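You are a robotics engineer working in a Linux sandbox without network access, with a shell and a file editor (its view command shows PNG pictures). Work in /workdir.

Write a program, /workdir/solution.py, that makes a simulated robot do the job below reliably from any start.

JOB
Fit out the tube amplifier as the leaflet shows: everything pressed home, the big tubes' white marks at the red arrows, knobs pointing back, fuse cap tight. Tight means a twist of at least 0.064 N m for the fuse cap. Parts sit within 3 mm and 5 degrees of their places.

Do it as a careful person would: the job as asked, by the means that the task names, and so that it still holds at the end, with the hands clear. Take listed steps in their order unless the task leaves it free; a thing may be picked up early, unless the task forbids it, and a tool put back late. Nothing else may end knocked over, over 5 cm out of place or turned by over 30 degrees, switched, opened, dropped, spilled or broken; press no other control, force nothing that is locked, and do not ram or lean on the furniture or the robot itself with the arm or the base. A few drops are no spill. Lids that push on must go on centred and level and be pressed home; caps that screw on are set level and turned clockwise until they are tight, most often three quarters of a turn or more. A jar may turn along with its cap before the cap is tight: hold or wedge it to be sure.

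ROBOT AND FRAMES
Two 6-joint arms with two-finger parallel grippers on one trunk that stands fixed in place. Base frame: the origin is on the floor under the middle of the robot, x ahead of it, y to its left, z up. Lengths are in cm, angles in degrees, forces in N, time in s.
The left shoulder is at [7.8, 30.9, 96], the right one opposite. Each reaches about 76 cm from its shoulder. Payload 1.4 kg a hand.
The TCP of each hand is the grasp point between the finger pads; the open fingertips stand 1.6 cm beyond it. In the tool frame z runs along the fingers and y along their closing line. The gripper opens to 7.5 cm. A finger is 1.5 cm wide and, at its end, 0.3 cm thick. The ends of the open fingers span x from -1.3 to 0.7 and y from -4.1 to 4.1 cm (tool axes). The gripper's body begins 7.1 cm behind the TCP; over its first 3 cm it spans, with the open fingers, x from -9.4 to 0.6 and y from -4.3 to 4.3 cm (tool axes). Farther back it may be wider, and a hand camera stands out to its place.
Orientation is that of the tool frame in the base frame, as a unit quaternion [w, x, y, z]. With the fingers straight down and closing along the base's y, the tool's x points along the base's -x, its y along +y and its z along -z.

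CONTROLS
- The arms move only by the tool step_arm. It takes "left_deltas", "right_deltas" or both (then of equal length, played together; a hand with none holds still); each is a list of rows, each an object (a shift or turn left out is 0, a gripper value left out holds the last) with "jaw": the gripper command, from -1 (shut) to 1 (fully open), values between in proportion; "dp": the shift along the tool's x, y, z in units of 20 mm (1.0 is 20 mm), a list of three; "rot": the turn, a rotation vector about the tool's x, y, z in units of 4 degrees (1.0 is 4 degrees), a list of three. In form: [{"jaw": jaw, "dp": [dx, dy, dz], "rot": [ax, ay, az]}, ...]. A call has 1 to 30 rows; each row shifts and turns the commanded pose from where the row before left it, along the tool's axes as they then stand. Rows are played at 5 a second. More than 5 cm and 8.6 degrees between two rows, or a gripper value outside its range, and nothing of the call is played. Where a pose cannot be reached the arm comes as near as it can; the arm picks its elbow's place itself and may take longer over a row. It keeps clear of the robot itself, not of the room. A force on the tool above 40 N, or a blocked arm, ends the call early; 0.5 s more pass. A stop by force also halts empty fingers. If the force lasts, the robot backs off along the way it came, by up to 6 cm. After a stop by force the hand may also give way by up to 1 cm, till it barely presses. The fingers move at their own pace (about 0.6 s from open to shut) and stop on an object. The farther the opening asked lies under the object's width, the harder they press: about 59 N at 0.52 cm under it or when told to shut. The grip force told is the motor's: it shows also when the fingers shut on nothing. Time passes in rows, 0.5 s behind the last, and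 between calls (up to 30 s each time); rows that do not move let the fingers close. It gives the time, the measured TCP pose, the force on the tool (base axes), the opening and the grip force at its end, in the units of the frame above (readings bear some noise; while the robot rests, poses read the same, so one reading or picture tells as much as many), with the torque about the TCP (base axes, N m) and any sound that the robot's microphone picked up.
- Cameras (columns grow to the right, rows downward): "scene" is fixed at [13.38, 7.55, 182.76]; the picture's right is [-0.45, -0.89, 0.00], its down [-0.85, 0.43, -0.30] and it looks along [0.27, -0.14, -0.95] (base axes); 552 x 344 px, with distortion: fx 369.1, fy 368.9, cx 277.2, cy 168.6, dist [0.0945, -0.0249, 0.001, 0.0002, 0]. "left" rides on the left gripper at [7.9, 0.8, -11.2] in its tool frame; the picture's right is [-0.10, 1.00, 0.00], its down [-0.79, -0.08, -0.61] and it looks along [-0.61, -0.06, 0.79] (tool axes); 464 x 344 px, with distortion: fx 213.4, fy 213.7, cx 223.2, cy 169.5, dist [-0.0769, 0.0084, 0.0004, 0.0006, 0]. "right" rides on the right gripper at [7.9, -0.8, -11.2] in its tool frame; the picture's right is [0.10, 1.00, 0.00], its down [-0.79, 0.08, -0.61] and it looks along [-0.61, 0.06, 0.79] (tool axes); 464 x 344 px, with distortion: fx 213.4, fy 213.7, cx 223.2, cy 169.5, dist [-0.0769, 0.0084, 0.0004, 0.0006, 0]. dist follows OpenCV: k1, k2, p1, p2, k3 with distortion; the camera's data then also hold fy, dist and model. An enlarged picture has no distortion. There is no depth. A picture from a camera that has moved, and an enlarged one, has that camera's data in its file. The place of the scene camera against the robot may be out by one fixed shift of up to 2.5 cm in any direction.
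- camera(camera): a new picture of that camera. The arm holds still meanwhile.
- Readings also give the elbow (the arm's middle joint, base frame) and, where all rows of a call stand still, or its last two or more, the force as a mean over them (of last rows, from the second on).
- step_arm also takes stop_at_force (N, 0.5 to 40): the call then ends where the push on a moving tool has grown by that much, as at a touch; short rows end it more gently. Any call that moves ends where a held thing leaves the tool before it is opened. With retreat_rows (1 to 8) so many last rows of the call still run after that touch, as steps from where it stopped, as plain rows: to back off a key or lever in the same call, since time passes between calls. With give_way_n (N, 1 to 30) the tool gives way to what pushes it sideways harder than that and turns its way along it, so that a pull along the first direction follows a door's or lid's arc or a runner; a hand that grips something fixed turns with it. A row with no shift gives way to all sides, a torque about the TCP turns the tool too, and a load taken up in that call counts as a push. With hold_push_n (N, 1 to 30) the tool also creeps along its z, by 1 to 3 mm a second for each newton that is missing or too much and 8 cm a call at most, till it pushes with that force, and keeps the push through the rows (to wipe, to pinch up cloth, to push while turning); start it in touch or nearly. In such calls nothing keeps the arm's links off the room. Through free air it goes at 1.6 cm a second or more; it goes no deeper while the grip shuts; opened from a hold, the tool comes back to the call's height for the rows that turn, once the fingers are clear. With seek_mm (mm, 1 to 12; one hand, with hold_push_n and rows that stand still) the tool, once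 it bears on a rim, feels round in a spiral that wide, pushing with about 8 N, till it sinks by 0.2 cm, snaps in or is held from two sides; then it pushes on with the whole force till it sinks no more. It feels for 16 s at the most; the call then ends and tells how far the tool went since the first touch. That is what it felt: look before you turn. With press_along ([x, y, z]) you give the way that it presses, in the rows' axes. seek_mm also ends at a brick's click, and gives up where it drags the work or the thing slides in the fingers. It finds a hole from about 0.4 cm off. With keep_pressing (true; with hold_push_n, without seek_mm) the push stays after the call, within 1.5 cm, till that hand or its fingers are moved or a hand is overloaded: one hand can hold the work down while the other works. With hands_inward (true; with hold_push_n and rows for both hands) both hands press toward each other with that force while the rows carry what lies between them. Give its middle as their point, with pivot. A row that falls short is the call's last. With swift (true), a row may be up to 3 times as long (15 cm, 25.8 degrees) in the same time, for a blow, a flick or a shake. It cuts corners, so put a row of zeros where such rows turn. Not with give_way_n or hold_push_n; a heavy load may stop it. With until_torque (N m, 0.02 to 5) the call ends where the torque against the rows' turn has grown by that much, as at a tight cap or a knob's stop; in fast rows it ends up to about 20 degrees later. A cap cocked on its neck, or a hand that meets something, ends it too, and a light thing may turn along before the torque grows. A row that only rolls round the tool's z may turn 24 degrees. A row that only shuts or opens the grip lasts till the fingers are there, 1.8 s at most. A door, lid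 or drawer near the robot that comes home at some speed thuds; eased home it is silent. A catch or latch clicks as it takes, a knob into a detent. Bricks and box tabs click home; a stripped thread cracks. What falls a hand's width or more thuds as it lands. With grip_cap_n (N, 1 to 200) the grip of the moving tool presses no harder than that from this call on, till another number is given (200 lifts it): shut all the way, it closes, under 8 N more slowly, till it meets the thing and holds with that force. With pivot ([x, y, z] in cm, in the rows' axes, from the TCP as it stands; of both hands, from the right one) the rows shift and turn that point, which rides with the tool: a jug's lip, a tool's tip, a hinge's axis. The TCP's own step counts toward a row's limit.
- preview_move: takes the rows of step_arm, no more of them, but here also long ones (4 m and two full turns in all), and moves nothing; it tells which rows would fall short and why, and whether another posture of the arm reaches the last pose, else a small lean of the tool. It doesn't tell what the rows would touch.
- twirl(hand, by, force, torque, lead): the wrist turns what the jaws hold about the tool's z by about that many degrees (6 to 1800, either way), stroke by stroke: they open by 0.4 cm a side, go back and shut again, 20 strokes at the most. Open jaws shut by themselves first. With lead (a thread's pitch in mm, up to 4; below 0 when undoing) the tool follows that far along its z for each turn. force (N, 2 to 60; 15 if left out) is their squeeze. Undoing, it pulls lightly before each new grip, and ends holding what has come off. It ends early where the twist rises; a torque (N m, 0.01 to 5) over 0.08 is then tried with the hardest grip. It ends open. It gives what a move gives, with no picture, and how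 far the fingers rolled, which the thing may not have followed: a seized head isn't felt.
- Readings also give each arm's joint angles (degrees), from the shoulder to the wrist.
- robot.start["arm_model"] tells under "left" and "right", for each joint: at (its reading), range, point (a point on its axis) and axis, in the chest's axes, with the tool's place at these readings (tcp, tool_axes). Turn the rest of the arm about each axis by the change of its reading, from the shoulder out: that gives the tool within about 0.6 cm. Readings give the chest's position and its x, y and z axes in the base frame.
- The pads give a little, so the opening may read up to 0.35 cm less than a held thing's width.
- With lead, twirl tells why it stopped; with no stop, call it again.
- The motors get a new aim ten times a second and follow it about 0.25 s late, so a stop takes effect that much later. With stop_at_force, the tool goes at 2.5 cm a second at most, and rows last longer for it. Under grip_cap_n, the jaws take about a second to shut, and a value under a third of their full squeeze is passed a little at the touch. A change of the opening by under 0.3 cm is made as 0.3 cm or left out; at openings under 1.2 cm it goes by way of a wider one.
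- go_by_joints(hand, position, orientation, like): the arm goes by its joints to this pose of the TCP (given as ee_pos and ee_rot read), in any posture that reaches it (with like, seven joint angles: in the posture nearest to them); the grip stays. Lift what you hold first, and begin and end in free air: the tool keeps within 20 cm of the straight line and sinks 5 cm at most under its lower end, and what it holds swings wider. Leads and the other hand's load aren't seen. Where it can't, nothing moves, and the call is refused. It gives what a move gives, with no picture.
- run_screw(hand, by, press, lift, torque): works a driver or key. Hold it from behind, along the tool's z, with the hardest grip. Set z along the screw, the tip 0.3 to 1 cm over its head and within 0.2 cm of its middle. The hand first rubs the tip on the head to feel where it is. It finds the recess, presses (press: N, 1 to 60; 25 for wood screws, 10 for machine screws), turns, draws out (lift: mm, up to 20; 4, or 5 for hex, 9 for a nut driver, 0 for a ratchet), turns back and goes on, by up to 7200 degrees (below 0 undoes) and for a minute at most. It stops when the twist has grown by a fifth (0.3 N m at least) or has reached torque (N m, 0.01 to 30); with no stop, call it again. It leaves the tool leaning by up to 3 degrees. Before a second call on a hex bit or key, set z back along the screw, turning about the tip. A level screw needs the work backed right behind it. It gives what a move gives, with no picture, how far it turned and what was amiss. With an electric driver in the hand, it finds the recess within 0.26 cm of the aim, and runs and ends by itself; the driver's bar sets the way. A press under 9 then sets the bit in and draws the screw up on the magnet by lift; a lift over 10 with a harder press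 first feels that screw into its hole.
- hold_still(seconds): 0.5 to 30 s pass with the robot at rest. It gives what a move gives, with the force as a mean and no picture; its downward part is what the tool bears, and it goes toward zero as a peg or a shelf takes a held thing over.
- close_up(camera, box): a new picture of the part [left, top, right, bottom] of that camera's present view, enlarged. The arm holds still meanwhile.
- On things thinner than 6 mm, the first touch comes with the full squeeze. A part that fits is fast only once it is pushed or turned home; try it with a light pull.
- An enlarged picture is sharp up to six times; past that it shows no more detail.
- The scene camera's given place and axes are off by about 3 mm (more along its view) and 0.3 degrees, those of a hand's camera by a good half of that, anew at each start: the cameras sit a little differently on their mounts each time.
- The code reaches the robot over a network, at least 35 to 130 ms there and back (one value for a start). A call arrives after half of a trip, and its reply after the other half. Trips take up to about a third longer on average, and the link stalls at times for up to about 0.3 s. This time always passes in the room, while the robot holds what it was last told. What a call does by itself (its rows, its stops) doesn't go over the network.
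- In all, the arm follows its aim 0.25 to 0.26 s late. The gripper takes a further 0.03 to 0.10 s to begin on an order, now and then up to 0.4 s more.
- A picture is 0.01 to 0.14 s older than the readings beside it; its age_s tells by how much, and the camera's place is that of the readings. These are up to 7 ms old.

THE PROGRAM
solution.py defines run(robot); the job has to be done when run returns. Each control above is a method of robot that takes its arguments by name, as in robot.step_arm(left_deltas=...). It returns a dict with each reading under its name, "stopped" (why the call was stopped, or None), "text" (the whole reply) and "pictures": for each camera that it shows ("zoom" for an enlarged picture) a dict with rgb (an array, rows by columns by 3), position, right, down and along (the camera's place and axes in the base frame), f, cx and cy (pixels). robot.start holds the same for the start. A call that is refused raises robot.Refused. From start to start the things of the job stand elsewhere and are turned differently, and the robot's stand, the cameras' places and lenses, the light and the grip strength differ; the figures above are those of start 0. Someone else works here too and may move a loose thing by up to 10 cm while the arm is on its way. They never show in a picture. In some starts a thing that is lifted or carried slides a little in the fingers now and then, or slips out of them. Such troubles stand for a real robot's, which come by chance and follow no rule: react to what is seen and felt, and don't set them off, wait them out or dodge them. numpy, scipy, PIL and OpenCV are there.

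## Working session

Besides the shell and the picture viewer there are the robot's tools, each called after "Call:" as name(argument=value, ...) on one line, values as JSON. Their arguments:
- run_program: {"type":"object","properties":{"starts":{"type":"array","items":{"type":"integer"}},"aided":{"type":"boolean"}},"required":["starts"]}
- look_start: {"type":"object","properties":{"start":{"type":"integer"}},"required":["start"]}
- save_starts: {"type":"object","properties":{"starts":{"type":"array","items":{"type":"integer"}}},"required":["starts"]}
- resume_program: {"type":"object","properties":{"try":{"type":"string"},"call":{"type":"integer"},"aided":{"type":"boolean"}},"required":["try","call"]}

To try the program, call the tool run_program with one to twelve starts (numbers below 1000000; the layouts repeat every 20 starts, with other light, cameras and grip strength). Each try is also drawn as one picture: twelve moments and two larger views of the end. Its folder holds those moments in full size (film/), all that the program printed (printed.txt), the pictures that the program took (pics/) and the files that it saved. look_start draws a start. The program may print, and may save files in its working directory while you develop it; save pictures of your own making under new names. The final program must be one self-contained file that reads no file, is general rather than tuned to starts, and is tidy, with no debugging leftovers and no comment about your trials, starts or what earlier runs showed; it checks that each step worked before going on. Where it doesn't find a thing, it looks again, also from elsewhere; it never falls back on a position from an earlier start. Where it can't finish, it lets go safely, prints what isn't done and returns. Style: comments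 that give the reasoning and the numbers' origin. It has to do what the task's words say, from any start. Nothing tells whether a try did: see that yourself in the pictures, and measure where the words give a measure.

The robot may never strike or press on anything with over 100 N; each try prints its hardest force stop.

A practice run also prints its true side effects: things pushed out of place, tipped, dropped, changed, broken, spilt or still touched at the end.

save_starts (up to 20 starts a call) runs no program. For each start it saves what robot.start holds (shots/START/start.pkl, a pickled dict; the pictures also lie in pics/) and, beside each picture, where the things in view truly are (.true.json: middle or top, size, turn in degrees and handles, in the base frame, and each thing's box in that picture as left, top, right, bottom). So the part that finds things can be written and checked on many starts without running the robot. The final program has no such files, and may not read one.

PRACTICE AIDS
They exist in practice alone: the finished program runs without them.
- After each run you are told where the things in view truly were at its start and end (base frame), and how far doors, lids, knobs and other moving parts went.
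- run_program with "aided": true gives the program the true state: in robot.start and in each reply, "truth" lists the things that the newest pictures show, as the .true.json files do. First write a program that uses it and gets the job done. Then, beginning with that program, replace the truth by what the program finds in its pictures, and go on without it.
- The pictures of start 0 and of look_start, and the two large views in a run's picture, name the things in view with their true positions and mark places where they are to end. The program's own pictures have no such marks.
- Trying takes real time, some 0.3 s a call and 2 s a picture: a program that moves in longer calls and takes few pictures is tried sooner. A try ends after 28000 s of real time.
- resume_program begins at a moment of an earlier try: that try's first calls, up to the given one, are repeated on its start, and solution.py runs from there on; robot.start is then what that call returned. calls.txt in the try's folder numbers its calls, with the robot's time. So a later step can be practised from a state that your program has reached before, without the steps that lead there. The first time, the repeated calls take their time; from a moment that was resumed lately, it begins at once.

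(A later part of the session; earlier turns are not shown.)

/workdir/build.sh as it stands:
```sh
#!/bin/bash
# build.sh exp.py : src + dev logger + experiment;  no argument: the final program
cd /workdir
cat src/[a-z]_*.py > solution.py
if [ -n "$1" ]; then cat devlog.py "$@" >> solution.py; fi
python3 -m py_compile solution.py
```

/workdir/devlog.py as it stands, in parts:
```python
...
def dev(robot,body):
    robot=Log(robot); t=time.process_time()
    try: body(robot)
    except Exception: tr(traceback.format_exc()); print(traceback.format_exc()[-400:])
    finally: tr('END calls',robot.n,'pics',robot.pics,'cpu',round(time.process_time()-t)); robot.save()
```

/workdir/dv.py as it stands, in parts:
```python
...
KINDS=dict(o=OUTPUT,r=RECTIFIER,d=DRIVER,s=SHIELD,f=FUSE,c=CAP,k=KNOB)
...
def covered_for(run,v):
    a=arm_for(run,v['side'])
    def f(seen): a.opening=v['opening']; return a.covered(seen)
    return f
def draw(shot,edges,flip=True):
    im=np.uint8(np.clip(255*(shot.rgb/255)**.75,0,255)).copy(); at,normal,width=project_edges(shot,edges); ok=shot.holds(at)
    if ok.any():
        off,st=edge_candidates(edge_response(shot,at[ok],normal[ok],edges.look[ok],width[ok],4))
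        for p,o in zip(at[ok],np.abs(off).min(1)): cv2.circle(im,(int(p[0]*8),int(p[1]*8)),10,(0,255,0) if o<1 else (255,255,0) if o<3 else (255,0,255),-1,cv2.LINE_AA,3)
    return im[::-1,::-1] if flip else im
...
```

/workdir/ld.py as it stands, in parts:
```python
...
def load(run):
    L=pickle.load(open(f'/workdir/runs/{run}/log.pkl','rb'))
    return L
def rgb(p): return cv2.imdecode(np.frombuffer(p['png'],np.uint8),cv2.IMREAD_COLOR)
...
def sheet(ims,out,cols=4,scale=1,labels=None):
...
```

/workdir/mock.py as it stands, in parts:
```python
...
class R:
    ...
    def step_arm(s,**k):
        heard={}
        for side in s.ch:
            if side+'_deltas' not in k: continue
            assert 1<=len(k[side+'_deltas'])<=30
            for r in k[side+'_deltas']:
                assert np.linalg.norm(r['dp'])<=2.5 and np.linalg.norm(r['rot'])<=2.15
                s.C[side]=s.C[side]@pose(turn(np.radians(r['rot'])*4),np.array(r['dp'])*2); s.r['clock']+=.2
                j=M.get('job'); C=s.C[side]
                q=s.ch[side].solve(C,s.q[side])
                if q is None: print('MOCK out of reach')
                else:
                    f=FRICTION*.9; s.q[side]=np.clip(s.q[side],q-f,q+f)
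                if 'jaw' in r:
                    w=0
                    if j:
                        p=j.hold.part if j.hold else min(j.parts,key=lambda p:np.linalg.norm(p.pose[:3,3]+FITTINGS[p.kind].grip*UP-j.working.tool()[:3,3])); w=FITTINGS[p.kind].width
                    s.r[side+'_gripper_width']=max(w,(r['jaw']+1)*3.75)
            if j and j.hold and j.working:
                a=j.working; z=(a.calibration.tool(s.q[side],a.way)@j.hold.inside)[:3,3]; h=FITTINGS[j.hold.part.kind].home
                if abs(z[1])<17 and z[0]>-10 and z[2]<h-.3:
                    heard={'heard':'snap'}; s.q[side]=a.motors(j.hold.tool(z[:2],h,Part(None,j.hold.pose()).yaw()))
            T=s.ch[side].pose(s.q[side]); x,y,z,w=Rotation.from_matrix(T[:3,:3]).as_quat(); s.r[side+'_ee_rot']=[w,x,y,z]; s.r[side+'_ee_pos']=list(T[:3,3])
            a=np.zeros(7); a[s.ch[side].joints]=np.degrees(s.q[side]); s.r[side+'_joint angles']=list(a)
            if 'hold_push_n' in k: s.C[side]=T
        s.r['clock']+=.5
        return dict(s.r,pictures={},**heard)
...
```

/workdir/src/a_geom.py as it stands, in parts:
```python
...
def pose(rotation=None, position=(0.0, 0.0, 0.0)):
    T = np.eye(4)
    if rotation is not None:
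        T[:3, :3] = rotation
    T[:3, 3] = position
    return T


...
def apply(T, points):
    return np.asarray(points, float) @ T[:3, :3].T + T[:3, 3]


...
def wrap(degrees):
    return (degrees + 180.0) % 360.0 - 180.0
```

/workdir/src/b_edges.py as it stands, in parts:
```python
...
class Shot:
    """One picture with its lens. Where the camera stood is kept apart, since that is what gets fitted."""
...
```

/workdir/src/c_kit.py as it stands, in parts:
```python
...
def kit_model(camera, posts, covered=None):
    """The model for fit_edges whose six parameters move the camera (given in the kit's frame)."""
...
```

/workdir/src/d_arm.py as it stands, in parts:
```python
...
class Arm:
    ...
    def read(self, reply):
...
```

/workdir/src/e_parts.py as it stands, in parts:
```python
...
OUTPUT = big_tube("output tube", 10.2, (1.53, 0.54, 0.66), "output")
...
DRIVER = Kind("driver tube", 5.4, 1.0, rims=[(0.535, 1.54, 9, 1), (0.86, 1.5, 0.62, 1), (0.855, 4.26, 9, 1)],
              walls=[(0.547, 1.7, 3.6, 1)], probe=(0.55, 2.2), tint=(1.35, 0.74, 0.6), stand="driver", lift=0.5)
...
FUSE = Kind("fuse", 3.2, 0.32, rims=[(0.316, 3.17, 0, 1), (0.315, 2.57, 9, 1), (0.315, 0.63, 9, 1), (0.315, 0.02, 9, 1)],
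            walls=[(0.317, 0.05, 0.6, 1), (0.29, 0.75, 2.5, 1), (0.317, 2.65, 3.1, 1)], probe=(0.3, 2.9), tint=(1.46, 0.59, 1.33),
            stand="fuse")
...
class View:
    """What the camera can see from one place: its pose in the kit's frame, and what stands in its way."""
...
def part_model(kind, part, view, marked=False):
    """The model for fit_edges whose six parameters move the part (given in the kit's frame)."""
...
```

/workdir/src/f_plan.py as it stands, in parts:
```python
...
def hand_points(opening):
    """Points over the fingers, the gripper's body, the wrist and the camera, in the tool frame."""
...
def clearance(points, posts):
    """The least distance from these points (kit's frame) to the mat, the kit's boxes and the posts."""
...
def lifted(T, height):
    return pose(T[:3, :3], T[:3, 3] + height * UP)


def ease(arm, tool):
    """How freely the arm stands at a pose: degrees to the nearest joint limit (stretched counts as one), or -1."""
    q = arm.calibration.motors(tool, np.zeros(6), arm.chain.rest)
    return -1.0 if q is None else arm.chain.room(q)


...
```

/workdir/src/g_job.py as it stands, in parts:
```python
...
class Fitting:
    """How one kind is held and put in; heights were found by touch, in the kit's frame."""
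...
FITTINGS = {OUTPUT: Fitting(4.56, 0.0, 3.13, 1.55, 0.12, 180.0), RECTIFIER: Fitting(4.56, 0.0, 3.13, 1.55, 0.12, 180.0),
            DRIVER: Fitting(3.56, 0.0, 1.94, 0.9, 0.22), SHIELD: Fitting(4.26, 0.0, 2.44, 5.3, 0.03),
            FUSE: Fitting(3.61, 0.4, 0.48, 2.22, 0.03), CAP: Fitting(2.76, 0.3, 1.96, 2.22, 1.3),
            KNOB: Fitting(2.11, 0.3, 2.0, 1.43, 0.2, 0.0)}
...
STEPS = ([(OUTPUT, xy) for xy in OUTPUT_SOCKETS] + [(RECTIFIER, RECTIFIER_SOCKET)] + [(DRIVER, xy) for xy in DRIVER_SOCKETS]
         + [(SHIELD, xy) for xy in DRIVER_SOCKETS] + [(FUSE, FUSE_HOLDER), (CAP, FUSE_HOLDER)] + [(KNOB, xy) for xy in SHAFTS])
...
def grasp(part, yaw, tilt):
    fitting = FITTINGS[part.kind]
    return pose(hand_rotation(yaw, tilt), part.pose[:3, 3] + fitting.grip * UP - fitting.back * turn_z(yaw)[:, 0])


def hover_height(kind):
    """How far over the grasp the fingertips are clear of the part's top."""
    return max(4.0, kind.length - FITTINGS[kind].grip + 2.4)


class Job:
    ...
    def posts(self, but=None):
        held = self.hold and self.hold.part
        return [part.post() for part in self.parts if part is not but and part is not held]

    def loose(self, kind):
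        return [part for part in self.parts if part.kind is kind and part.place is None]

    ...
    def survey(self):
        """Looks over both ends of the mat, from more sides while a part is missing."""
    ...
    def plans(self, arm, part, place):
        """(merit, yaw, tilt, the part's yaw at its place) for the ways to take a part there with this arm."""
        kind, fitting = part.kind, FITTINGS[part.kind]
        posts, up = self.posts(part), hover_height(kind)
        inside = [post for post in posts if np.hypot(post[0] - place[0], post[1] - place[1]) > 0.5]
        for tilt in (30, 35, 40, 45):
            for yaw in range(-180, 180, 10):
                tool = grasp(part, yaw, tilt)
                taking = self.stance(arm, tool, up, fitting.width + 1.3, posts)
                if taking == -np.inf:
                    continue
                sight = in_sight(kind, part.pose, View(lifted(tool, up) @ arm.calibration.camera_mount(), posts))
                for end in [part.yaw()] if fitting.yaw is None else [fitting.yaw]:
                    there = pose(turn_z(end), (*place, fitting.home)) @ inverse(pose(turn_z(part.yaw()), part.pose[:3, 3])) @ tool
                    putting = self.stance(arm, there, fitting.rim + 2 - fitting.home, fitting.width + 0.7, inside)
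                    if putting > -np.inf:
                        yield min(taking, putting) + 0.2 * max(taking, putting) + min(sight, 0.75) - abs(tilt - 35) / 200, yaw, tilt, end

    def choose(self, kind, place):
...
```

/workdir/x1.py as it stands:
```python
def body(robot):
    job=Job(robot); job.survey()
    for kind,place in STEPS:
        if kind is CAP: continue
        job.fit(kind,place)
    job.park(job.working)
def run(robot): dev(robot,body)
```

```bash
cd /workdir && cat > x2.py <<'E'
def body(robot):
    job=Job(robot); job.survey(); Y=range(-110,111,10)
    def table(arm,part,posts,up,op,name):
        print(name)
        for tilt in (25,35,45):
            out=[]
            for yaw in Y:
                T=grasp(part,yaw,tilt); c=clearance(apply(T,hand_points(op)),posts); e=min(ease(arm,T),ease(arm,lifted(T,up)))
                out.append('%4.1f%s'%(min(c,9),' ' if e>25 else '.' if e>14 else 'x') if e>0 else '  -  ')
            print(' %d'%tilt,''.join(out))
    print('   ',''.join('%4d '%y for y in Y))
    for kind,place in STEPS:
        f=FITTINGS[kind]; part=job.loose(kind)[0]; arm=job.arms[int(part.pose[1,3]<0)]
        if kind in(OUTPUT,DRIVER,FUSE): table(arm,part,job.posts(part),hover_height(kind),f.width+1.3,'take %s %s'%(kind.name,part.pose[:2,3]))
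        part.pose=pose(None,(*place,f.home)); part.place=place
        table(arm,part,[p for p in job.posts(part) if np.hypot(p[0]-place[0],p[1]-place[1])>.5],f.rim+2-f.home,f.width+.7,'put %s %s'%(kind.name,place))
def run(robot): dev(robot,body)
E
./build.sh x2.py; OMP_NUM_THREADS=1 python3 mock.py
```

```text
    -110 -100  -90  -80  -70  -60  -50  -40  -30  -20  -10    0   10   20   30   40   50   60   70   80   90  100  110 
take output tube [-12.5  22.5]
 25  1.4. 1.4. 1.4  1.4  1.4  1.3  0.7  0.1 -0.1  0.3  0.8  1.0  1.1  1.0  0.6  0.3  0.5  0.9  1.3  1.4. 1.4x 1.4x  -  
 35  0.6x 0.8. 0.9  0.8  0.6  0.2 -0.2 -0.6 -0.3  0.3  0.9  1.2  1.4  1.3  1.0  1.1  1.5  1.5  1.5  1.5. 1.5x  -    -  
 45 -0.4x-0.4x-0.3 -0.4 -0.4 -0.6 -1.1 -1.0 -0.2  0.4  1.0  1.4  1.6  1.6  1.6  1.6  1.6  1.6  1.6. 1.6x  -    -    -  
put output tube (0.0, 0.0)
 25   -    -    -    -    -    -    -    -    -    -    -    -    -    -    -    -    -    -    -    -    -    -    -  
 35   -    -    -    -    -    -    -    -   1.5.  -    -    -    -    -    -    -    -    -    -    -    -    -    -  
 45   -    -    -    -   1.6  1.5  1.6  1.6  1.6  1.6  1.6  1.6  1.6   -    -    -    -    -    -    -    -    -    -  
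take output tube [-12.5  30. ]
 25  0.9x 1.4x 1.4. 1.4  1.4  1.3  1.3  1.4  1.4  1.4  1.4  1.4  1.4  1.4  1.4  1.4  1.3  1.3  1.4  1.4  1.4. 1.4x 0.9x
 35   -   1.4x 1.5. 1.5  1.5  1.5  1.5  1.5  1.5  1.5  1.5  1.5  1.5  1.5  1.5  1.5  1.5  1.5  1.5  1.5  1.5. 1.4x  -  
 45   -   1.5x 1.6x 1.6  1.6  1.6  1.6  1.6  1.6  1.6  1.6  1.6  1.6  1.6  1.6  1.6  1.6  1.6  1.6  1.6. 0.3x  -    -  
put output tube (0.0, 6.5)
 25   -    -    -    -    -    -    -    -    -    -    -    -    -    -    -    -    -    -    -    -    -    -    -  
 35   -    -    -    -    -   1.1  0.8  0.4  0.4  0.6  0.7  0.6  0.3   -    -    -    -    -    -    -    -    -    -  
 45   -    -    -   1.1  1.3  1.3  1.4  1.4  1.1  1.0  0.9  0.7  0.4 -0.1 -0.6   -    -    -    -    -    -    -    -  
put rectifier tube (0.0, 13.0)
 25   -    -    -    -    -    -  -0.2x-0.2. 0.1  0.4  0.5  0.5  0.2.  -    -    -    -    -    -    -    -    -    -  
 35   -    -    -    -   1.1  1.1  0.8  0.4  0.4  0.6  0.7  0.6  0.3 -0.1 -0.6   -    -    -    -    -    -    -    -  
 45   -    -    -   1.2  1.3  1.3  1.4  1.4  1.1  1.0  0.9  0.7  0.4 -0.1 -0.6 -1.2   -    -    -    -    -    -    -  
take driver tube [  1.5 -21.5]
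 25   -    -    -    -    -    -   1.0. 0.8  0.9  1.2  1.2  1.2  1.0  0.7  0.6  0.8  1.2  1.2.  -    -    -    -    -  
 35   -    -    -    -    -   1.2. 1.2  1.1  1.0  1.1  1.2  1.2  1.0  0.6  0.2  0.3  0.7  1.0  1.1   -    -    -    -  
 45   -    -    -    -    -  -0.4 -0.4 -0.4 -0.1  0.7  1.0  1.3  1.0  0.7  0.0 -0.0 -0.5 -0.5 -0.0  1.0.  -    -    -  
put driver tube (6.0, -12.5)
 25   -    -    -    -    -    -    -    -    -    -    -    -    -    -    -    -    -    -    -    -    -    -    -  
 35   -    -    -    -    -    -    -    -    -    -    -   1.3. 1.3  1.3  1.3.  -    -    -    -    -    -    -    -  
 45   -    -    -    -    -    -    -    -   1.4. 1.4  1.4  1.4  1.4  1.4  1.4  1.4  1.4  1.4   -    -    -    -    -  
take driver tube [  1.5 -26.7]
 25   -    -    -    -    -   1.2x 1.0  0.8  0.9  1.2  1.2  1.2  1.0  0.7  0.6  0.8  1.2  1.2.  -    -    -    -    -  
 35   -    -    -    -   1.2x 1.2  1.2  1.2  1.2  1.2  1.2  1.2  1.0  0.6  0.2  0.3  0.7  1.2  1.2.  -    -    -    -  
 45   -    -    -    -  -0.4.-0.4 -0.4 -0.4  0.3  1.3  1.3  1.3  1.0  0.7  0.0  0.0  0.1  0.7  0.8   -    -    -    -  
put driver tube (0.0, -6.5)
 25   -    -    -    -    -    -    -    -    -    -    -    -    -    -    -    -    -    -    -    -    -    -    -  
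 35   -    -    -    -    -    -    -    -    -   0.2  0.6  0.9  1.0  0.9  0.7  0.5  0.5  0.9  1.3   -    -    -    -  
 45   -    -    -    -    -    -    -    -  -0.3  0.3  0.7  1.1  1.3  1.2  1.3  1.4  1.4  1.4  1.4  1.4   -    -    -  
take driver tube [  1.5 -31.9]
 25   -    -    -    -    -   1.2. 1.2  1.2  1.2  1.2  1.2  1.2  1.2  1.2  1.2  1.2  1.2. 1.2x  -    -    -    -    -  
 35   -    -    -    -   1.1. 1.0  1.0  1.2  1.2  1.2  1.2  1.2  1.2  1.2  1.2  1.2  1.2  1.2  1.2x  -    -    -    -  
 45   -    -    -    -  -0.0 -0.5 -0.5 -0.0  1.3  1.3  1.3  1.3  1.3  1.3  1.3  1.3  1.1  1.3  1.3.  -    -    -    -  
put driver tube (0.0, -12.5)
 25   -    -    -    -    -    -    -    -    -   1.2. 1.2  1.2  1.2  1.2  1.2  1.2  1.2  1.2.  -    -    -    -    -  
 35   -    -    -    -    -    -    -   1.1. 1.1  1.3  1.3  1.3  1.3  1.3  1.3  1.3  1.3  1.3  1.3  1.3.  -    -    -  
 45   -    -    -    -    -    -   0.6. 0.5  0.9  1.4  1.4  1.4  1.4  1.4  1.4  1.4  1.4  1.4  1.4  1.4   -    -    -  
put shield (6.0, -12.5)
 25   -    -    -    -    -    -    -    -    -    -    -    -    -    -    -    -    -    -    -    -    -    -    -  
 35   -    -    -    -    -    -    -    -    -    -    -    -    -    -    -    -    -    -    -    -    -    -    -  
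 45   -    -    -    -    -    -    -    -    -   1.7  1.9  1.9  1.9  1.7  1.4  0.9  0.7   -    -    -    -    -    -  
put shield (0.0, -6.5)
 25   -    -    -    -    -    -    -    -    -    -    -    -    -    -    -    -    -    -    -    -    -    -    -  
 35   -    -    -    -    -    -    -    -    -    -   0.5  0.8  0.9  0.9  0.6  0.5  0.8  1.3.  -    -    -    -    -  
 45   -    -    -    -    -    -    -    -  -0.4  0.1  0.6  1.0  1.1  1.1  0.9  0.7  0.9  1.4  1.7   -    -    -    -  
put shield (0.0, -12.5)
 25   -    -    -    -    -    -    -    -    -    -    -    -   1.8. 1.7.  -    -    -    -    -    -    -    -    -  
 35   -    -    -    -    -    -    -    -   0.8. 1.1  1.5  1.8  1.8  1.8  1.7  1.8  1.8  1.7  1.8.  -    -    -    -  
 45   -    -    -    -    -    -    -   0.2  0.4  1.0  1.5  1.8  1.9  1.9  1.9  1.9  1.9  1.9  1.9  1.9.  -    -    -  
take fuse [-4.5 21.5]
 25  0.7x 0.7. 0.7. 0.7  0.7  0.7  0.7  0.7  0.7  0.7  0.7  0.7  0.7  0.7  0.7  0.7  0.7  0.7  0.7. 0.7x 0.5x  -    -  
 35   -   0.7x 0.7. 0.7  0.7  0.7  0.7  0.7  0.7  0.7  0.7  0.7  0.7  0.7  0.7  0.7  0.7  0.7  0.7. 0.1x  -    -    -  
 45   -   0.8x 0.8. 0.8  0.8  0.8  0.8  0.8  0.8  0.8  0.8  0.8  0.8  0.8  0.7  0.6  0.6 -0.1 -0.9.-0.9x  -    -    -  
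put fuse (-6.6, 13.0)
 25  0.1x 0.1x 0.1. 0.1  0.1  0.1  0.1  0.1  0.1  0.1  0.1  0.1  0.1  0.1  0.1  0.1  0.1. 0.1x  -    -    -    -    -  
 35   -   0.0x 0.0  0.0  0.0  0.0  0.0  0.0  0.0  0.0  0.0  0.0  0.0  0.0  0.0  0.0  0.0. 0.0x  -    -    -    -    -  
 45   -   0.1x 0.1  0.1  0.1  0.1  0.1  0.1  0.1  0.1  0.1  0.1  0.1  0.1  0.1  0.1  0.1  0.1x  -    -    -    -    -  
put fuse cap (-6.6, 13.0)
 25  0.8x 0.8x 0.8. 0.8  0.8  0.8  0.8  0.8  0.8  0.8  0.8  0.8  0.8  0.8  0.8  0.8  0.8. 0.8x 0.8x  -    -    -    -  
 35   -   0.8. 0.8  0.8  0.8  0.8  0.8  0.8  0.8  0.8  0.8  0.8  0.8  0.8  0.8  0.8  0.8. 0.8x  -    -    -    -    -  
 45   -   0.9. 0.9  0.9  0.9  0.9  0.9  0.9  0.9  0.9  0.9  0.9  0.9  0.9  0.9  0.9  0.9  0.9x  -    -    -    -    -  
put knob (-6.6, 4.5)
 25   -    -    -    -    -    -    -    -    -    -    -    -  -0.3.-0.1 -0.3 -0.3 -0.6 -0.5.  -    -    -    -    -  
 35   -    -    -    -    -    -    -    -    -    -   0.7  0.7  0.7  0.7  0.7  0.7  0.6  0.3  0.4  0.7  0.6.  -    -  
 45   -    -    -    -    -    -    -    -    -   0.7  0.7  0.7  0.7  0.7  0.7  0.7  0.7  0.7  0.7  0.7  0.6 -0.3.  -  
put knob (-6.6, -1.0)
 25   -    -    -    -    -    -    -    -  -0.7x-0.5.-0.3 -0.3 -0.1 -0.3 -0.3 -0.7 -0.7 -0.3  0.2  0.4. 0.6.  -    -  
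 35   -    -    -    -    -    -    -   0.0x 0.2  0.6  0.7  0.7  0.7  0.7  0.7  0.6  0.1  0.1  0.5  0.7  0.7  0.7.  -  
 45   -    -    -    -    -    -    -   0.7. 0.7  0.7  0.7  0.7  0.7  0.7  0.7  0.7  0.7  0.7  0.7  0.7  0.7  0.6.  -  
put knob (-6.6, -6.5)
 25   -    -    -    -    -    -   0.6x 0.6. 0.6  0.6  0.6  0.6  0.6  0.6  0.6  0.6  0.6  0.6  0.6  0.6  0.6. 0.6x 0.6x
 35   -    -    -    -    -    -   0.7. 0.7  0.7  0.7  0.7  0.7  0.7  0.7  0.7  0.7  0.7  0.7  0.7  0.7  0.7  0.7.  -  
 45   -    -    -    -    -    -   0.7. 0.7  0.7  0.7  0.7  0.7  0.7  0.7  0.7  0.7  0.7  0.7  0.7  0.7  0.7  0.7.  -  
put knob (-6.6, -12.0)
 25   -    -    -    -   0.6x 0.6. 0.6. 0.6  0.6  0.6  0.6  0.6  0.6  0.6  0.6  0.6  0.6  0.6  0.6  0.6  0.6. 0.6. 0.6x
 35   -    -    -    -   0.7x 0.7. 0.7  0.7  0.7  0.7  0.7  0.7  0.7  0.7  0.7  0.7  0.7  0.7  0.7  0.7  0.7  0.7. 0.7x
 45   -    -    -    -    -   0.7. 0.7  0.7  0.7  0.7  0.7  0.7  0.7  0.7  0.7  0.7  0.7  0.7  0.7  0.7  0.7  0.7.  -  
mock time 26.66459321975708
```

```bash
cd /workdir && sed -n '/driver tube (0.0, -6.5)/,$p' /tmp/mock/trace.txt | head -5; python3 - <<'E'
s=open('/workdir/src/g_job.py').read()
s=s.replace("FUSE: Fitting(3.61, 0.4, 0.48, 2.22, 0.03)","FUSE: Fitting(3.61, 0.4, 0.48, 2.22, 0.45)")
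s=s.replace("for tilt in (30, 35, 40, 45):","for tilt in (30, 35, 40, 45, 50):")
s=s.replace("for end in [part.yaw()] if fitting.yaw is None else [fitting.yaw]:","for end in part.yaw() + np.array([0, -20, 20, -45, 45]) if fitting.yaw is None else [fitting.yaw]:")
s=s.replace('''                        yield min(taking, putting) + 0.2 * max(taking, putting) + min(sight, 0.75) - abs(tilt - 35) / 200, yaw, tilt, end
''','''                        cost = abs(tilt - 35) / 100 + abs(wrap(end - part.yaw())) / 60 * (fitting.yaw is None)
                        yield min(taking, putting) + 0.2 * max(taking, putting) + min(sight, 0.75) - cost, yaw, tilt, end
                        if end == part.yaw():
                            break
''')
open('/workdir/src/g_job.py','w').write(s)
E
./build.sh x1.py; OMP_NUM_THREADS=1 python3 mock.py && grep -E "=====|choose|TROUBLE|END|Error" /tmp/mock/trace.txt; sed -n '/driver tube (0.0, -6.5)/,/=====.*-12.5/p' /tmp/mock/trace.txt | cut -c1-150
```

```text
Traceback (most recent call last):
  File "solution.py", line 1532, in dev
  File "solution.py", line 1539, in body
  File "solution.py", line 1491, in g
  File "solution.py", line 1440, in fit
  File "solution.py", line 1491, in g
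  File "solution.py", line 1362, in choose
Trouble: no way to take a driver tube to its place

mock time 38.65218138694763
  19.8 ===== output tube (0.0, 0.0) call 30
  19.8 choose [-12.5   30.    -4.78] y-160.0 t0.0 left (-10, 40, 180.0)
  64.0 ===== output tube (0.0, 6.5) call 64
  64.0 choose [-12.5   22.5   -4.78] y130.0 t0.0 left (-100, 40, 180.0)
 107.4 ===== rectifier tube (0.0, 13.0) call 98
 107.4 choose [-5.   30.   -4.78] y-145.0 t0.0 left (-30, 45, 180.0)
 146.4 ===== driver tube (6.0, -12.5) call 132
 146.4 choose [  1.5  -21.5   -4.46] y0.0 t0.0 right (0, 45, np.float64(0.0))
 187.5 ===== driver tube (0.0, -6.5) call 162
 187.5 choose [  1.5  -31.9   -4.46] y0.0 t0.0 right (10, 35, np.float64(0.0))
 227.3 ===== driver tube (0.0, -12.5) call 192
 227.3 TROUBLE choose no way to take a driver tube to its place
  File "solution.py", line 1362, in choose
 227.3 END calls 192 pics 115 cpu 38
 187.5 ===== driver tube (0.0, -6.5) call 162
 187.5 choose [  1.5  -31.9   -4.46] y0.0 t0.0 right (10, 35, np.float64(0.0))
 191.9 inspect driver tube True sh 0.87/670 [0.0] - [  1.5  -31.9   -4.46] y0.0 t0.0 
 197.6 inspect driver tube True sh 0.87/670 [0.0] - [  1.5  -31.9   -4.46] y0.0 t0.0 
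 202.7 taken 1.94 inside [1.9  0.01 2.91]
 208.7 watch sh 0.87/670 [0.0] - [ 0.05 -6.59  2.92] y-0.1 t0.0  | raw None
 214.8 watch sh 0.87/670 [0.0] - [ 0.05 -6.48  1.51] y0.0 t0.1  | raw None
 220.2 land [-0.2  -0.1   0.27] F [ 0.5  1.1 -0.7]
 222.6 !! 186 None snap
 222.6  aim [-5.73 -2.53  0.22] F [ 0.5  1.1 -0.7]
 224.1 !! 187 None snap
 224.1  aim [-5.86 -2.54  0.22] F [ 0.5  1.1 -0.7]
 224.1 pressed True
 227.3 inspect driver tube True sh 0.87/670 [0.0] - [-5.86 -9.04  0.22] y-0.1 t0.0 
 227.3 ===== driver tube (0.0, -12.5) call 192
```

```bash
cd /workdir && sed -i "s/a.motors(j.hold.tool(z\[:2\],h,/a.motors(j.hold.tool(min([p for _,p in STEPS],key=lambda p:np.linalg.norm(p-M.get('z',z)[:2])),h,/; s/^\(                \)if abs(z\[1\])<17 and z\[0\]>-10 and z\[2\]<h-.3:/\1if z[2]>h+.3: M['z']=z\n&/" mock.py && OMP_NUM_THREADS=1 python3 mock.py && grep -E "=====|choose|TROUBLE|END|Error" /tmp/mock/trace.txt | cut -c1-110
```

```text
mock time 90.64430689811707
  19.8 ===== output tube (0.0, 0.0) call 30
  19.8 choose [-12.5   30.    -4.78] y-160.0 t0.0 left (-10, 40, 180.0)
  64.0 ===== output tube (0.0, 6.5) call 64
  64.0 choose [-12.5   22.5   -4.78] y130.0 t0.0 left (-80, 50, 180.0)
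 110.1 ===== rectifier tube (0.0, 13.0) call 99
 110.1 choose [-5.   30.   -4.78] y-145.0 t0.0 left (-20, 45, 180.0)
 149.5 ===== driver tube (6.0, -12.5) call 133
 149.5 choose [  1.5  -21.5   -4.46] y0.0 t0.0 right (0, 45, np.float64(0.0))
 190.8 ===== driver tube (0.0, -6.5) call 163
 190.8 choose [  1.5  -31.9   -4.46] y0.0 t0.0 right (40, 45, np.float64(0.0))
 230.6 ===== driver tube (0.0, -12.5) call 193
 230.6 choose [  1.5  -26.7   -4.46] y0.0 t0.0 right (-10, 35, np.float64(0.0))
 266.3 ===== shield (6.0, -12.5) call 222
 266.3 choose [ -6.   -32.3   -4.96] y0.0 t0.0 right (10, 45, np.float64(0.0))
 304.6 ===== shield (0.0, -6.5) call 251
 304.6 choose [ -6.   -26.7   -4.96] y0.0 t0.0 right (60, 45, np.float64(0.0))
 343.5 ===== shield (0.0, -12.5) call 280
 343.5 choose [ -6.   -21.1   -4.96] y0.0 t0.0 right (40, 40, np.float64(0.0))
 381.0 ===== fuse (-6.6, 13.0) call 309
 381.0 choose [-4.5  21.5  -4.96] y0.0 t0.0 left (-50, 50, np.float64(0.0))
 421.4 ===== knob (-6.6, 4.5) call 339
 421.4 choose [-14.3  -12.8   -4.96] y25.0 t0.0 right (60, 45, 0.0)
 467.1 ===== knob (-6.6, -1.0) call 372
 467.1 choose [-14.3  -18.6   -4.96] y-40.0 t0.0 right (-30, 45, 0.0)
 509.9 ===== knob (-6.6, -6.5) call 404
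 509.9 choose [-14.3  -30.2   -4.96] y-15.0 t0.0 right (40, 35, 0.0)
 551.9 ===== knob (-6.6, -12.0) call 436
 551.9 choose [-14.3  -24.4   -4.96] y65.0 t0.0 right (50, 35, 0.0)
 600.1 END calls 469 pics 250 cpu 90
```

Call:
run_program(starts=[0,5], aided=true)

```text
start 0: the program ran to its end; ended at 157 s after 153 calls; force stops 0; side effects: none; picture: runs/018_start0/film.png
truly, at the start (base frame, cm): rectifier tube middle [53.0, 30.0, 79.6], turned -55.0 degrees; output tube middle [45.5, 22.5, 80.7], turned -140.0 degrees; output tube middle [45.5, 30.0, 80.7], turned -70.0 degrees; driver tube middle [59.5, -21.5, 78.6], turned -90.0 degrees; driver tube middle [59.5, -26.7, 78.6], turned -90.0 degrees; driver tube middle [59.5, -31.9, 78.6], turned -90.0 degrees; tube shield middle [52.0, -21.1, 78.4], turned -90.0 degrees; tube shield middle [52.0, -26.7, 78.4], turned -90.0 degrees; tube shield middle [52.0, -32.3, 78.4], turned -90.0 degrees; fuse cap middle [60.0, 24.0, 76.6], turned -90.0 degrees; pointer knob middle [43.7, -12.8, 76.4], turned -65.0 degrees; pointer knob middle [43.7, -18.6, 76.4], turned -130.0 degrees; pointer knob middle [43.7, -24.4, 76.4], turned -25.0 degrees; pointer knob middle [43.7, -30.2, 76.4], turned -105.0 degrees
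truly, at the end (base frame, cm): cartridge fuse middle [53.5, 21.5, 77.0], turned -90.0 degrees; rectifier tube middle [53.1, 30.1, 79.6], turned -55.0 degrees; output tube middle [58.0, 6.5, 85.6], turned -90.0 degrees; output tube middle [58.0, 0.0, 85.6], turned -91.0 degrees; driver tube middle [59.5, -21.5, 78.6], turned -90.0 degrees; driver tube middle [59.5, -26.7, 78.6], turned -90.0 degrees; driver tube middle [59.5, -31.9, 78.6], turned -90.0 degrees; tube shield middle [52.0, -21.1, 78.4], turned -90.0 degrees; tube shield middle [52.0, -26.7, 78.4], turned -90.0 degrees; tube shield middle [52.0, -32.3, 78.4], turned -90.0 degrees; fuse cap middle [60.0, 24.0, 76.6], turned -90.0 degrees; pointer knob middle [43.7, -12.8, 76.4], turned -65.0 degrees; pointer knob middle [43.7, -18.6, 76.4], turned -130.0 degrees; pointer knob middle [43.7, -24.4, 76.4], turned -25.0 degrees; pointer knob middle [43.7, -30.2, 76.4], turned -105.0 degrees; yellow band t-shirt middle [71.2, 50.8, 78.0], its own corners (two of the hem, then the upper outer ends) [[75.4, 53.4, 74.6], [71.5, 49.7, 74.6], [59.9, 53.5, 74.6], [68.2, 54.4, 74.6]], the middle of its top edge [68.0, 52.9, 80.3], 16% lying open
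*a,**k)
           ~^^^^^^^^
  File "solution.py", line 1441, in fit
    self.take(arm, part, yaw, tilt)
    ~~~~~~~~~^^^^^^^^^^^^^^^^^^^^^^
  File "solution.py", line 1491, in g
    try: r=f(*a,**k)
           ~^^^^^^^^
  File "solution.py", line 1385, in take
    raise Trouble(f"the fingers didn't close on the {part.kind.name}")
<run_path>.Trouble: the fingers didn't close on the rectifier tube

start 5: the program ran to its end; ended at 104 s after 103 calls; force stops 0; side effects: none; picture: runs/018_start5/film.png
truly, at the start (base frame, cm): rectifier tube middle [53.0, 30.0, 79.6], turned -55.0 degrees; output tube middle [45.5, 22.5, 80.7], turned -140.0 degrees; output tube middle [45.5, 30.0, 80.7], turned -70.0 degrees; driver tube middle [59.5, -21.5, 78.6], turned -90.0 degrees; driver tube middle [59.5, -26.7, 78.6], turned -90.0 degrees; driver tube middle [59.5, -31.9, 78.6], turned -90.0 degrees; tube shield middle [52.0, -21.1, 78.4], turned -90.0 degrees; tube shield middle [52.0, -26.7, 78.4], turned -90.0 degrees; tube shield middle [52.0, -32.3, 78.4], turned -90.0 degrees; fuse cap middle [60.0, 24.0, 76.6], turned -90.0 degrees; pointer knob middle [43.7, -12.8, 76.4], turned -65.0 degrees; pointer knob middle [43.7, -18.6, 76.4], turned -130.0 degrees; pointer knob middle [43.7, -24.4, 76.4], turned -25.0 degrees; pointer knob middle [43.7, -30.2, 76.4], turned -105.0 degrees
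truly, at the end (base frame, cm): cartridge fuse middle [53.5, 21.5, 77.0], turned -90.0 degrees; rectifier tube middle [53.0, 30.0, 79.6], turned -55.0 degrees; output tube middle [45.5, 22.5, 80.7], turned -140.0 degrees; output tube middle [58.0, 0.0, 85.6], turned -90.0 degrees; driver tube middle [59.5, -21.5, 78.6], turned -90.0 degrees; driver tube middle [59.5, -26.7, 78.6], turned -90.0 degrees; driver tube middle [59.5, -31.9, 78.6], turned -90.0 degrees; tube shield middle [52.0, -21.1, 78.4], turned -90.0 degrees; tube shield middle [52.0, -26.7, 78.4], turned -90.0 degrees; tube shield middle [52.0, -32.3, 78.4], turned -90.0 degrees; fuse cap middle [60.0, 24.0, 76.6], turned -90.0 degrees; pointer knob middle [43.7, -12.8, 76.4], turned -65.0 degrees; pointer knob middle [43.7, -18.6, 76.4], turned -130.0 degrees; pointer knob middle [43.7, -24.4, 76.4], turned -25.0 degrees; pointer knob middle [43.7, -30.2, 76.4], turned -105.0 degrees; amplifier kit board middle [55.0, 0.0, 75.7], turned -90.0 degrees
=f(*a,**k)
           ~^^^^^^^^
  File "solution.py", line 1441, in fit
    self.take(arm, part, yaw, tilt)
    ~~~~~~~~~^^^^^^^^^^^^^^^^^^^^^^
  File "solution.py", line 1491, in g
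    try: r=f(*a,**k)
           ~^^^^^^^^
  File "solution.py", line 1385, in take
    raise Trouble(f"the fingers didn't close on the {part.kind.name}")
<run_path>.Trouble: the fingers didn't close on the output tube
```

```bash
cd /workdir && cut -c1-200 runs/018_start0/trace.txt | grep -v -E '^ |^$' ; cut -c1-200 runs/018_start0/trace.txt | grep -E '^ +[0-9]+\.[0-9] ' | grep -v Traceback
```

```text
<run_path>.Trouble: the fingers didn't close on the rectifier tube
   0.0 survey right ((-13, 20, 15), 0, 10)
   4.7 look True sh 0.97/718 inn [ 1.5  -0.82  0.72  1.09  0.15 -1.97]
   4.7 inspect driver tube True sh 0.92/55 [1.5] - [  1.48 -21.52  -4.47] y-0.0 t0.5 err [-0.04 -0.02 -0.01] tyaw -90.0 tilt 0
   4.7 inspect driver tube True sh 0.98/59 [1.4] - [  1.47 -26.72  -4.47] y-0.0 t0.4 err [-0.05 -0.02 -0.01] tyaw -90.0 tilt 0
   4.7 inspect shield True sh 0.94/123 [0.3] - [ -6.04 -26.72  -4.97] y0.0 t0.0 err [-0.04 -0.02 -0.01] tyaw -90.0 tilt 0
   4.7 inspect knob True sh 0.86/77 [1.0] M [-14.33 -18.62  -4.95] y-40.3 t0.3 err [-0.03 -0.02  0.01] yaw -0.3 tilt 0
   4.7 inspect shield True sh 0.90/118 [0.4] - [ -6.02 -21.13  -4.97] y0.0 t0.0 err [-0.02 -0.03 -0.01] tyaw -90.0 tilt 0
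   4.7 inspect knob True sh 0.88/81 [0.3] M [-14.34 -24.42  -4.96] y64.9 t0.1 err [-0.04 -0.02 -0.  ] yaw -0.1 tilt 0
   4.7 inspect knob True sh 0.87/79 [0.7] M [-14.35 -30.2   -4.95] y-14.8 t0.2 err [-0.05 -0.    0.01] yaw 0.2 tilt 0
   4.7 inspect knob True sh 0.89/81 [0.4] M [-14.33 -12.83  -4.95] y24.8 t0.1 err [-0.03 -0.03  0.01] yaw -0.2 tilt 0
   4.7 inspect driver tube True sh 0.88/23 [1.5] - [  1.37 -31.9   -4.43] y0.0 t0.0 err [-0.13 -0.    0.03] tyaw -90.0 tilt 0
   4.7 inspect shield True sh 0.95/126 [0.8] - [ -6.04 -32.34  -4.98] y0.0 t0.0 err [-0.04 -0.04 -0.02] tyaw -90.0 tilt 0
   4.7 inspect fuse False sh 0.71/5 [] - [-4.49 21.5  -4.96] y0.0 t0.0 err [ 0.01 -0.   -0.  ] tyaw -90.0 tilt 0
   4.7 survey right ((-13, 27, 11), 0, 5)
  14.3 inspect driver tube True sh 0.95/57 [1.9] - [  1.51 -21.49  -4.48] y-0.1 t0.7 err [-0.02  0.01 -0.02] tyaw -90.0 tilt 0
  14.3 inspect driver tube True sh 0.97/58 [1.4] - [  1.49 -26.7   -4.46] y-0.1 t0.7 err [-0.04  0.    0.  ] tyaw -90.0 tilt 0
  14.3 inspect shield True sh 0.92/119 [1.3] - [ -6.02 -26.69  -4.96] y0.0 t0.0 err [-0.01  0.01  0.  ] tyaw -90.0 tilt 0
  14.3 inspect knob True sh 0.89/86 [1.1] M [-14.31 -18.6   -4.93] y-40.3 t0.3 err [-0.01  0.    0.02] yaw -0.3 tilt 0
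  14.3 inspect shield True sh 0.93/107 [1.4] - [ -5.99 -21.09  -4.96] y0.0 t0.0 err [ 0.    0.01 -0.  ] tyaw -90.0 tilt 0
  14.3 inspect knob True sh 0.88/83 [1.7] M [-14.31 -24.39  -4.93] y65.0 t0.1 err [-0.01  0.01  0.03] yaw 0.0 tilt 0
  14.3 inspect knob True sh 0.81/72 [1.6] M [-14.32 -30.18  -4.94] y-14.8 t0.1 err [-0.02  0.02  0.02] yaw 0.2 tilt 0
  14.3 inspect knob True sh 0.92/85 [1.1] M [-14.3  -12.81  -4.93] y24.9 t0.1 err [-0.01 -0.01  0.03] yaw -0.1 tilt 0
  14.3 inspect driver tube True sh 0.90/54 [2.5] - [  1.43 -31.87  -4.4 ] y0.0 t0.5 err [-0.1   0.03  0.06] tyaw -90.0 tilt 0
  14.3 survey left ((-13, 20, 15), 0, 10)
  25.8 look True sh 0.95/806 inn [ 1.46 -0.95  0.87  0.14 -3.06 -1.91]
  25.8 inspect rectifier tube True sh 0.91/317 [1.4] M [-4.98 30.06 -4.83] y-144.7 t0.1 err [ 0.03  0.06 -0.07] yaw 0.3 tilt 0
  25.8 inspect output tube True sh 0.83/272 [1.7] - [-12.49  22.54  -4.73] y-0.0 t0.2 err [0.   0.03 0.03] yaw -130.0 tilt 0
  25.8 inspect fuse cap True sh 0.93/59 [0.5] - [ 2.07 24.09 -4.96] y0.0 t0.2 err [ 0.07  0.09 -0.  ] tyaw -90.0 tilt 0
  25.8 inspect output tube True sh 0.87/345 [0.6] M [-12.48  30.01  -4.79] y-160.4 t0.2 err [ 0.01  0.02 -0.03] yaw -0.4 tilt 0
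  25.8 inspect fuse True sh 0.88/30 [0.5] - [-4.48 21.56 -4.96] y0.0 t0.1 err [ 0.02  0.06 -0.  ] tyaw -90.0 tilt 0
  25.8 survey left ((-13, 27, 11), 0, 5)
  32.4 inspect rectifier tube True sh 0.90/212 [0.9] - [-4.98 30.04 -4.8 ] y-144.7 t0.0 err [ 0.02  0.04 -0.04] yaw 0.3 tilt 0
  32.4 inspect output tube True sh 0.86/344 [0.8] M [-12.49  22.53  -4.74] y129.8 t0.1 err [0.   0.02 0.02] yaw -0.2 tilt 0
  32.4 inspect fuse cap True sh 0.93/61 [1.0] - [ 2.05 24.06 -4.94] y0.0 t0.2 err [0.05 0.06 0.02] tyaw -90.0 tilt 0
  32.4 inspect output tube True sh 0.83/322 [0.9] M [-12.49  30.02  -4.79] y-160.1 t0.1 err [ 0.    0.02 -0.03] yaw -0.1 tilt 0
  32.4 inspect fuse True sh 0.94/32 [0.8] - [-4.47 21.55 -4.95] y0.0 t0.2 err [0.03 0.04 0.01] tyaw -90.0 tilt 0
  32.4 ===== output tube (0.0, 0.0) call 55
  32.4 choose [-12.49  30.02  -4.79] y-160.1 t0.1 left (-30, 40, 180.0)
  40.0 inspect output tube True sh 0.88/345 [1.0] M [-12.5   30.    -4.76] y-159.9 t0.1 err [-0.01  0.   -0.  ] yaw 0.1 tilt 0
  45.4 inspect output tube True sh 0.86/307 [0.9] M [-12.49  29.99  -4.77] y-159.8 t0.1 err [ 0.   -0.   -0.01] yaw 0.2 tilt 0
  50.4 taken 3.12 inside [2.91 0.02 3.5 ]
  56.7 watch sh 0.85/247 [1.5] - [0.11 0.37 3.24] y179.9 t0.6 err [0.06 0.06 0.  ] yaw -0.1 tilt 0 | raw [ 0.05 -0.06 -0.03 -0.14 -0.2   0.03]
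  62.2 watch sh 0.86/242 [1.3] - [-0.08  0.    1.8 ] y180.0 t0.9 err [ 0.06  0.03 -0.04] yaw -0.0 tilt 1 | raw [ 0.05 -0.07 -0.04 -0.02 -0.12  0.04]
  66.4 land [ 0.01 -0.02  1.27] F [-2.6  0.4 -0.3]
  67.6  aim [-0.04  0.08  0.14] F [ 1.2 -1.   1.9]
  70.1  aim [-0.11  0.21 -0.12] F [ 1.5 -0.8 10.6]
  72.0 !! 85 stopped in row 4 (left hand): the arm was blocked; the commanded pose is now the measured one snap
  72.0  aim [ 0.05 -0.03  0.02] F [-0.8  1.3  4.2]
  73.6  aim [ 0.05 -0.01  0.06] F [-2.1  0.9 -0.3]
  73.6 pressed True
  78.1 inspect output tube True sh 0.84/327 [0.3] M [0.01 0.   0.1 ] y179.4 t0.3 err [ 0.    0.03 -0.04] yaw 0.4 tilt 0
  78.1 ===== output tube (0.0, 6.5) call 92
  78.1 choose [-12.49  22.53  -4.74] y129.8 t0.1 left (-80, 50, 180.0)
  85.5 inspect output tube True sh 0.93/312 [1.6] M [-12.5   22.51  -4.72] y130.1 t0.1 err [0.   0.02 0.04] yaw 0.1 tilt 0
  91.1 inspect output tube True sh 0.78/245 [2.1] M [-12.48  22.52  -4.76] y130.4 t0.1 err [0.01 0.01 0.  ] yaw 0.4 tilt 0
  95.7 taken 2.88 inside [ 3.67 -0.06  3.04]
 103.3 watch sh 0.80/262 [1.8] M [-0.49  6.61  2.73] y179.6 t2.9 err [-0.05  0.12 -0.02] yaw -0.4 tilt 2 | raw [-0.02  0.02  0.02  0.27  0.47  0.01]
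 108.5 watch sh 0.79/243 [7.5, 1.0] M [-0.7   6.48  1.64] y179.7 t7.0 err [ 0.12 -0.05 -0.14] yaw -0.3 tilt 0 | raw [-0.01  0.01  0.01  0.02  0.03 -0.  ]
 113.0 land [ 0.04 -0.14  1.34] F [-1.   0.6  0.9]
 114.1  aim [-0.01 -0.07  1.21] F [-1.3  0.   4.8]
 115.7  aim [ 0.07 -0.15  1.36] F [-0.4 -0.4 -1. ]
 120.3 watch sh 0.79/248 [11.6, 1.6] M [0.32 6.46 2.09] y-179.6 t7.5 err [-0.01  0.05  0.  ] yaw 0.4 tilt 7 | raw [ 0.   -0.    0.   -0.04 -0.06  0.  ]
 124.7 land [-0.    0.03  1.34] F [-2.6  1.1  0.4]
 125.9  aim [-0.14  0.07  0.51] F [ 2.  -0.5  0.9]
 128.4  aim [-0.12  0.18 -0.05] F [-1.9  0.5 11.9]
 130.3 !! 131 stopped in row 4 (left hand): the arm was blocked; the commanded pose is now the measured one snap
 130.3  aim [0.06 0.04 0.05] F [-2.6  1.2  4.8]
 131.9  aim [ 0.08 -0.01  0.11] F [-3.2  1.3 -1.1]
 131.9 pressed True
 136.4 inspect output tube True sh 0.83/176 [0.5] - [-0.03  6.55  0.09] y-180.0 t0.6 err [-0.08  0.07 -0.05] yaw 0.0 tilt 0
 136.4 ===== rectifier tube (0.0, 13.0) call 138
 136.4 choose [-4.98 30.04 -4.8 ] y-144.7 t0.0 left (-20, 45, 180.0)
 143.1 inspect rectifier tube True sh 0.93/259 [1.4] - [-4.99 30.02 -4.75] y-144.7 t0.1 err [0.   0.02 0.01] yaw 0.3 tilt 0
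 148.3 inspect rectifier tube True sh 0.84/220 [2.0] - [-5.   30.02 -4.74] y-144.7 t0.4 err [-0.02  0.02  0.02] yaw 0.3 tilt 0
 156.7 TROUBLE take the fingers didn't close on the rectifier tube
 156.7 END calls 153 pics 102 cpu 32
```

```bash
cd /workdir && cut -c1-200 runs/018_start5/trace.txt | grep -E '^ +[0-9]+\.[0-9] ' | sed -n '/=====/,$p'
```

```text
  34.4 ===== output tube (0.0, 0.0) call 52
  34.4 choose [-12.55  30.02  -4.77] y-159.8 t0.1 left (-20, 40, 180.0)
  42.5 look True sh 0.71/429 inn [-0.28  0.13 -0.03 -0.34  0.26  0.13]
  42.5 inspect output tube True sh 0.91/357 [1.7] M [-12.57  29.98  -4.72] y-159.7 t0.1 err [-0.08 -0.02  0.04] yaw 0.3 tilt 0
  48.5 look True sh 0.59/251 inn [ 0.    0.02 -0.23  0.11  0.25 -0.05]
  48.5 inspect output tube True sh 0.83/291 [1.9] M [-12.54  30.02  -4.71] y-159.7 t0.2 err [-0.06  0.02  0.05] yaw 0.3 tilt 0
  53.4 taken 2.9 inside [ 3.05 -0.07  3.53]
  59.8 look True sh 0.90/318 inn [ 0.1   0.23 -0.29  0.32  0.05 -0.03]
  59.8 watch sh 0.82/288 [0.9] M [0.15 0.35 2.81] y179.8 t0.2 err [-0.06  0.04 -0.03] yaw -0.2 tilt 1 | raw [ 0.02 -0.02 -0.02 -0.16 -0.21 -0.01]
  65.4 watch sh 0.81/283 [1.2] M [-0.35  0.15  1.89] y179.9 t0.9 err [ 0.    0.08 -0.05] yaw -0.1 tilt 2 | raw [-0.03  0.03  0.02 -0.03 -0.14  0.01]
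  69.9 land [-0.06 -0.06  1.19] F [-1.2  1.7  0.4]
  73.0  aim [-0.22  0.15 -0.08] F [ 1.7  0.  10.5]
  74.4 !! 81 None snap
  74.4  aim [-0.37  0.23 -0.37] F [-1.2  1.1 18.7]
  76.0  aim [-0.07 -0.04  0.12] F [-0.6  0.9  1. ]
  76.0 pressed True
  80.7 inspect output tube True sh 0.83/322 [0.4] M [ 0.   -0.    0.06] y179.9 t0.3 err [ 0.02 -0.01 -0.08] yaw -0.1 tilt 0
  80.7 ===== output tube (0.0, 6.5) call 88
  80.7 choose [-12.52  22.52  -4.79] y129.9 t0.1 left (-80, 50, 180.0)
  88.5 look True sh 0.70/471 inn [ 0.16 -0.06 -0.06  0.39  0.09 -0.02]
  88.5 inspect output tube True sh 0.88/283 [2.4] M [-12.52  22.5   -4.73] y130.2 t0.1 err [-0.02  0.01  0.03] yaw 0.2 tilt 0
  94.6 inspect output tube True sh 0.77/243 [1.9] M [-12.51  22.52  -4.77] y130.1 t0.1 err [-0.01  0.02 -0.01] yaw 0.1 tilt 0
 104.0 TROUBLE take the fingers didn't close on the output tube
 104.0 Traceback (most recent call last):
 104.0 END calls 103 pics 75 cpu 27
```

```bash
cd /workdir && cat > sh.py <<'E'
"""sh.py run tag:clock ... : draws the notes' close-ups with the model at the noted pose"""
exec(open('dv.py').read())
KN={k.name:k for k in KINDS.values()}
run=sys.argv[1]; L=load(run); cur=[]; ims=[]; lab=[]
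for n,k,o in L[1:]:
    if n in('camera','close_up'):
        p=list(o['pictures'].values())[0]; cur.append(p)
    if n=='note':
        if any(k['tag']==a.split(':')[0] and abs(k['clock']-float(a.split(':')[1]))<.06 for a in sys.argv[4:]):
            for p in cur[-2:]:
                s=Shot(dict(p,rgb=rgb(p))); cv=covered_for(run,k)
                if k['tag']=='look': e=kit_model(k['camera'],k['posts'],cv)(np.zeros(6),None)[0]
                else: e=part_model(KN[k['kind']],k['pose'],View(k['camera'],k['posts'],cv if k['tag']=='inspect' else None),True)(np.zeros(6),None)[0]
                ims.append(draw(s,e)); lab.append('%s %.1f'%(k['tag'],k['clock']))
        cur=[]
sheet(ims,'v/a.png',int(sys.argv[2]),float(sys.argv[3]),lab)
E
python3 sh.py 018_start0 4 .9 watch:103.3 watch:108.5 watch:120.3 watch:62.2
python3 - <<'E'
from ld import *
for run in('018_start0','018_start5'):
    L=load(run); c=0
    for i,(n,k,o) in enumerate(L):
        if n=='step_arm' and 'left_deltas' in k:
            j=k['left_deltas'][0].get('jaw')
            if j==-1: c=7; print()
            if c>0: print('%s/%s'%(o['left_gripper_width'],o['left_gripper_force']),end=' '); c-=1
E
```

```text
3.12/58.5 3.12/58.8 3.12/58.8 3.12/58.6 3.12/58.4 3.12/58.2 3.12/58.4 
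2.88/59.2 2.88/58.9 2.88/59.3 2.88/58.8 2.88/58.8 2.88/59.3 2.88/59.1 
2.84/59.4 4.44/0.0 4.44/0.1 
2.9/58.3 2.9/58.3 2.9/58.4 2.9/58.1 2.9/58.0 2.9/58.4 2.9/58.0 
2.87/58.5 4.44/0.0 4.44/0.1 
```

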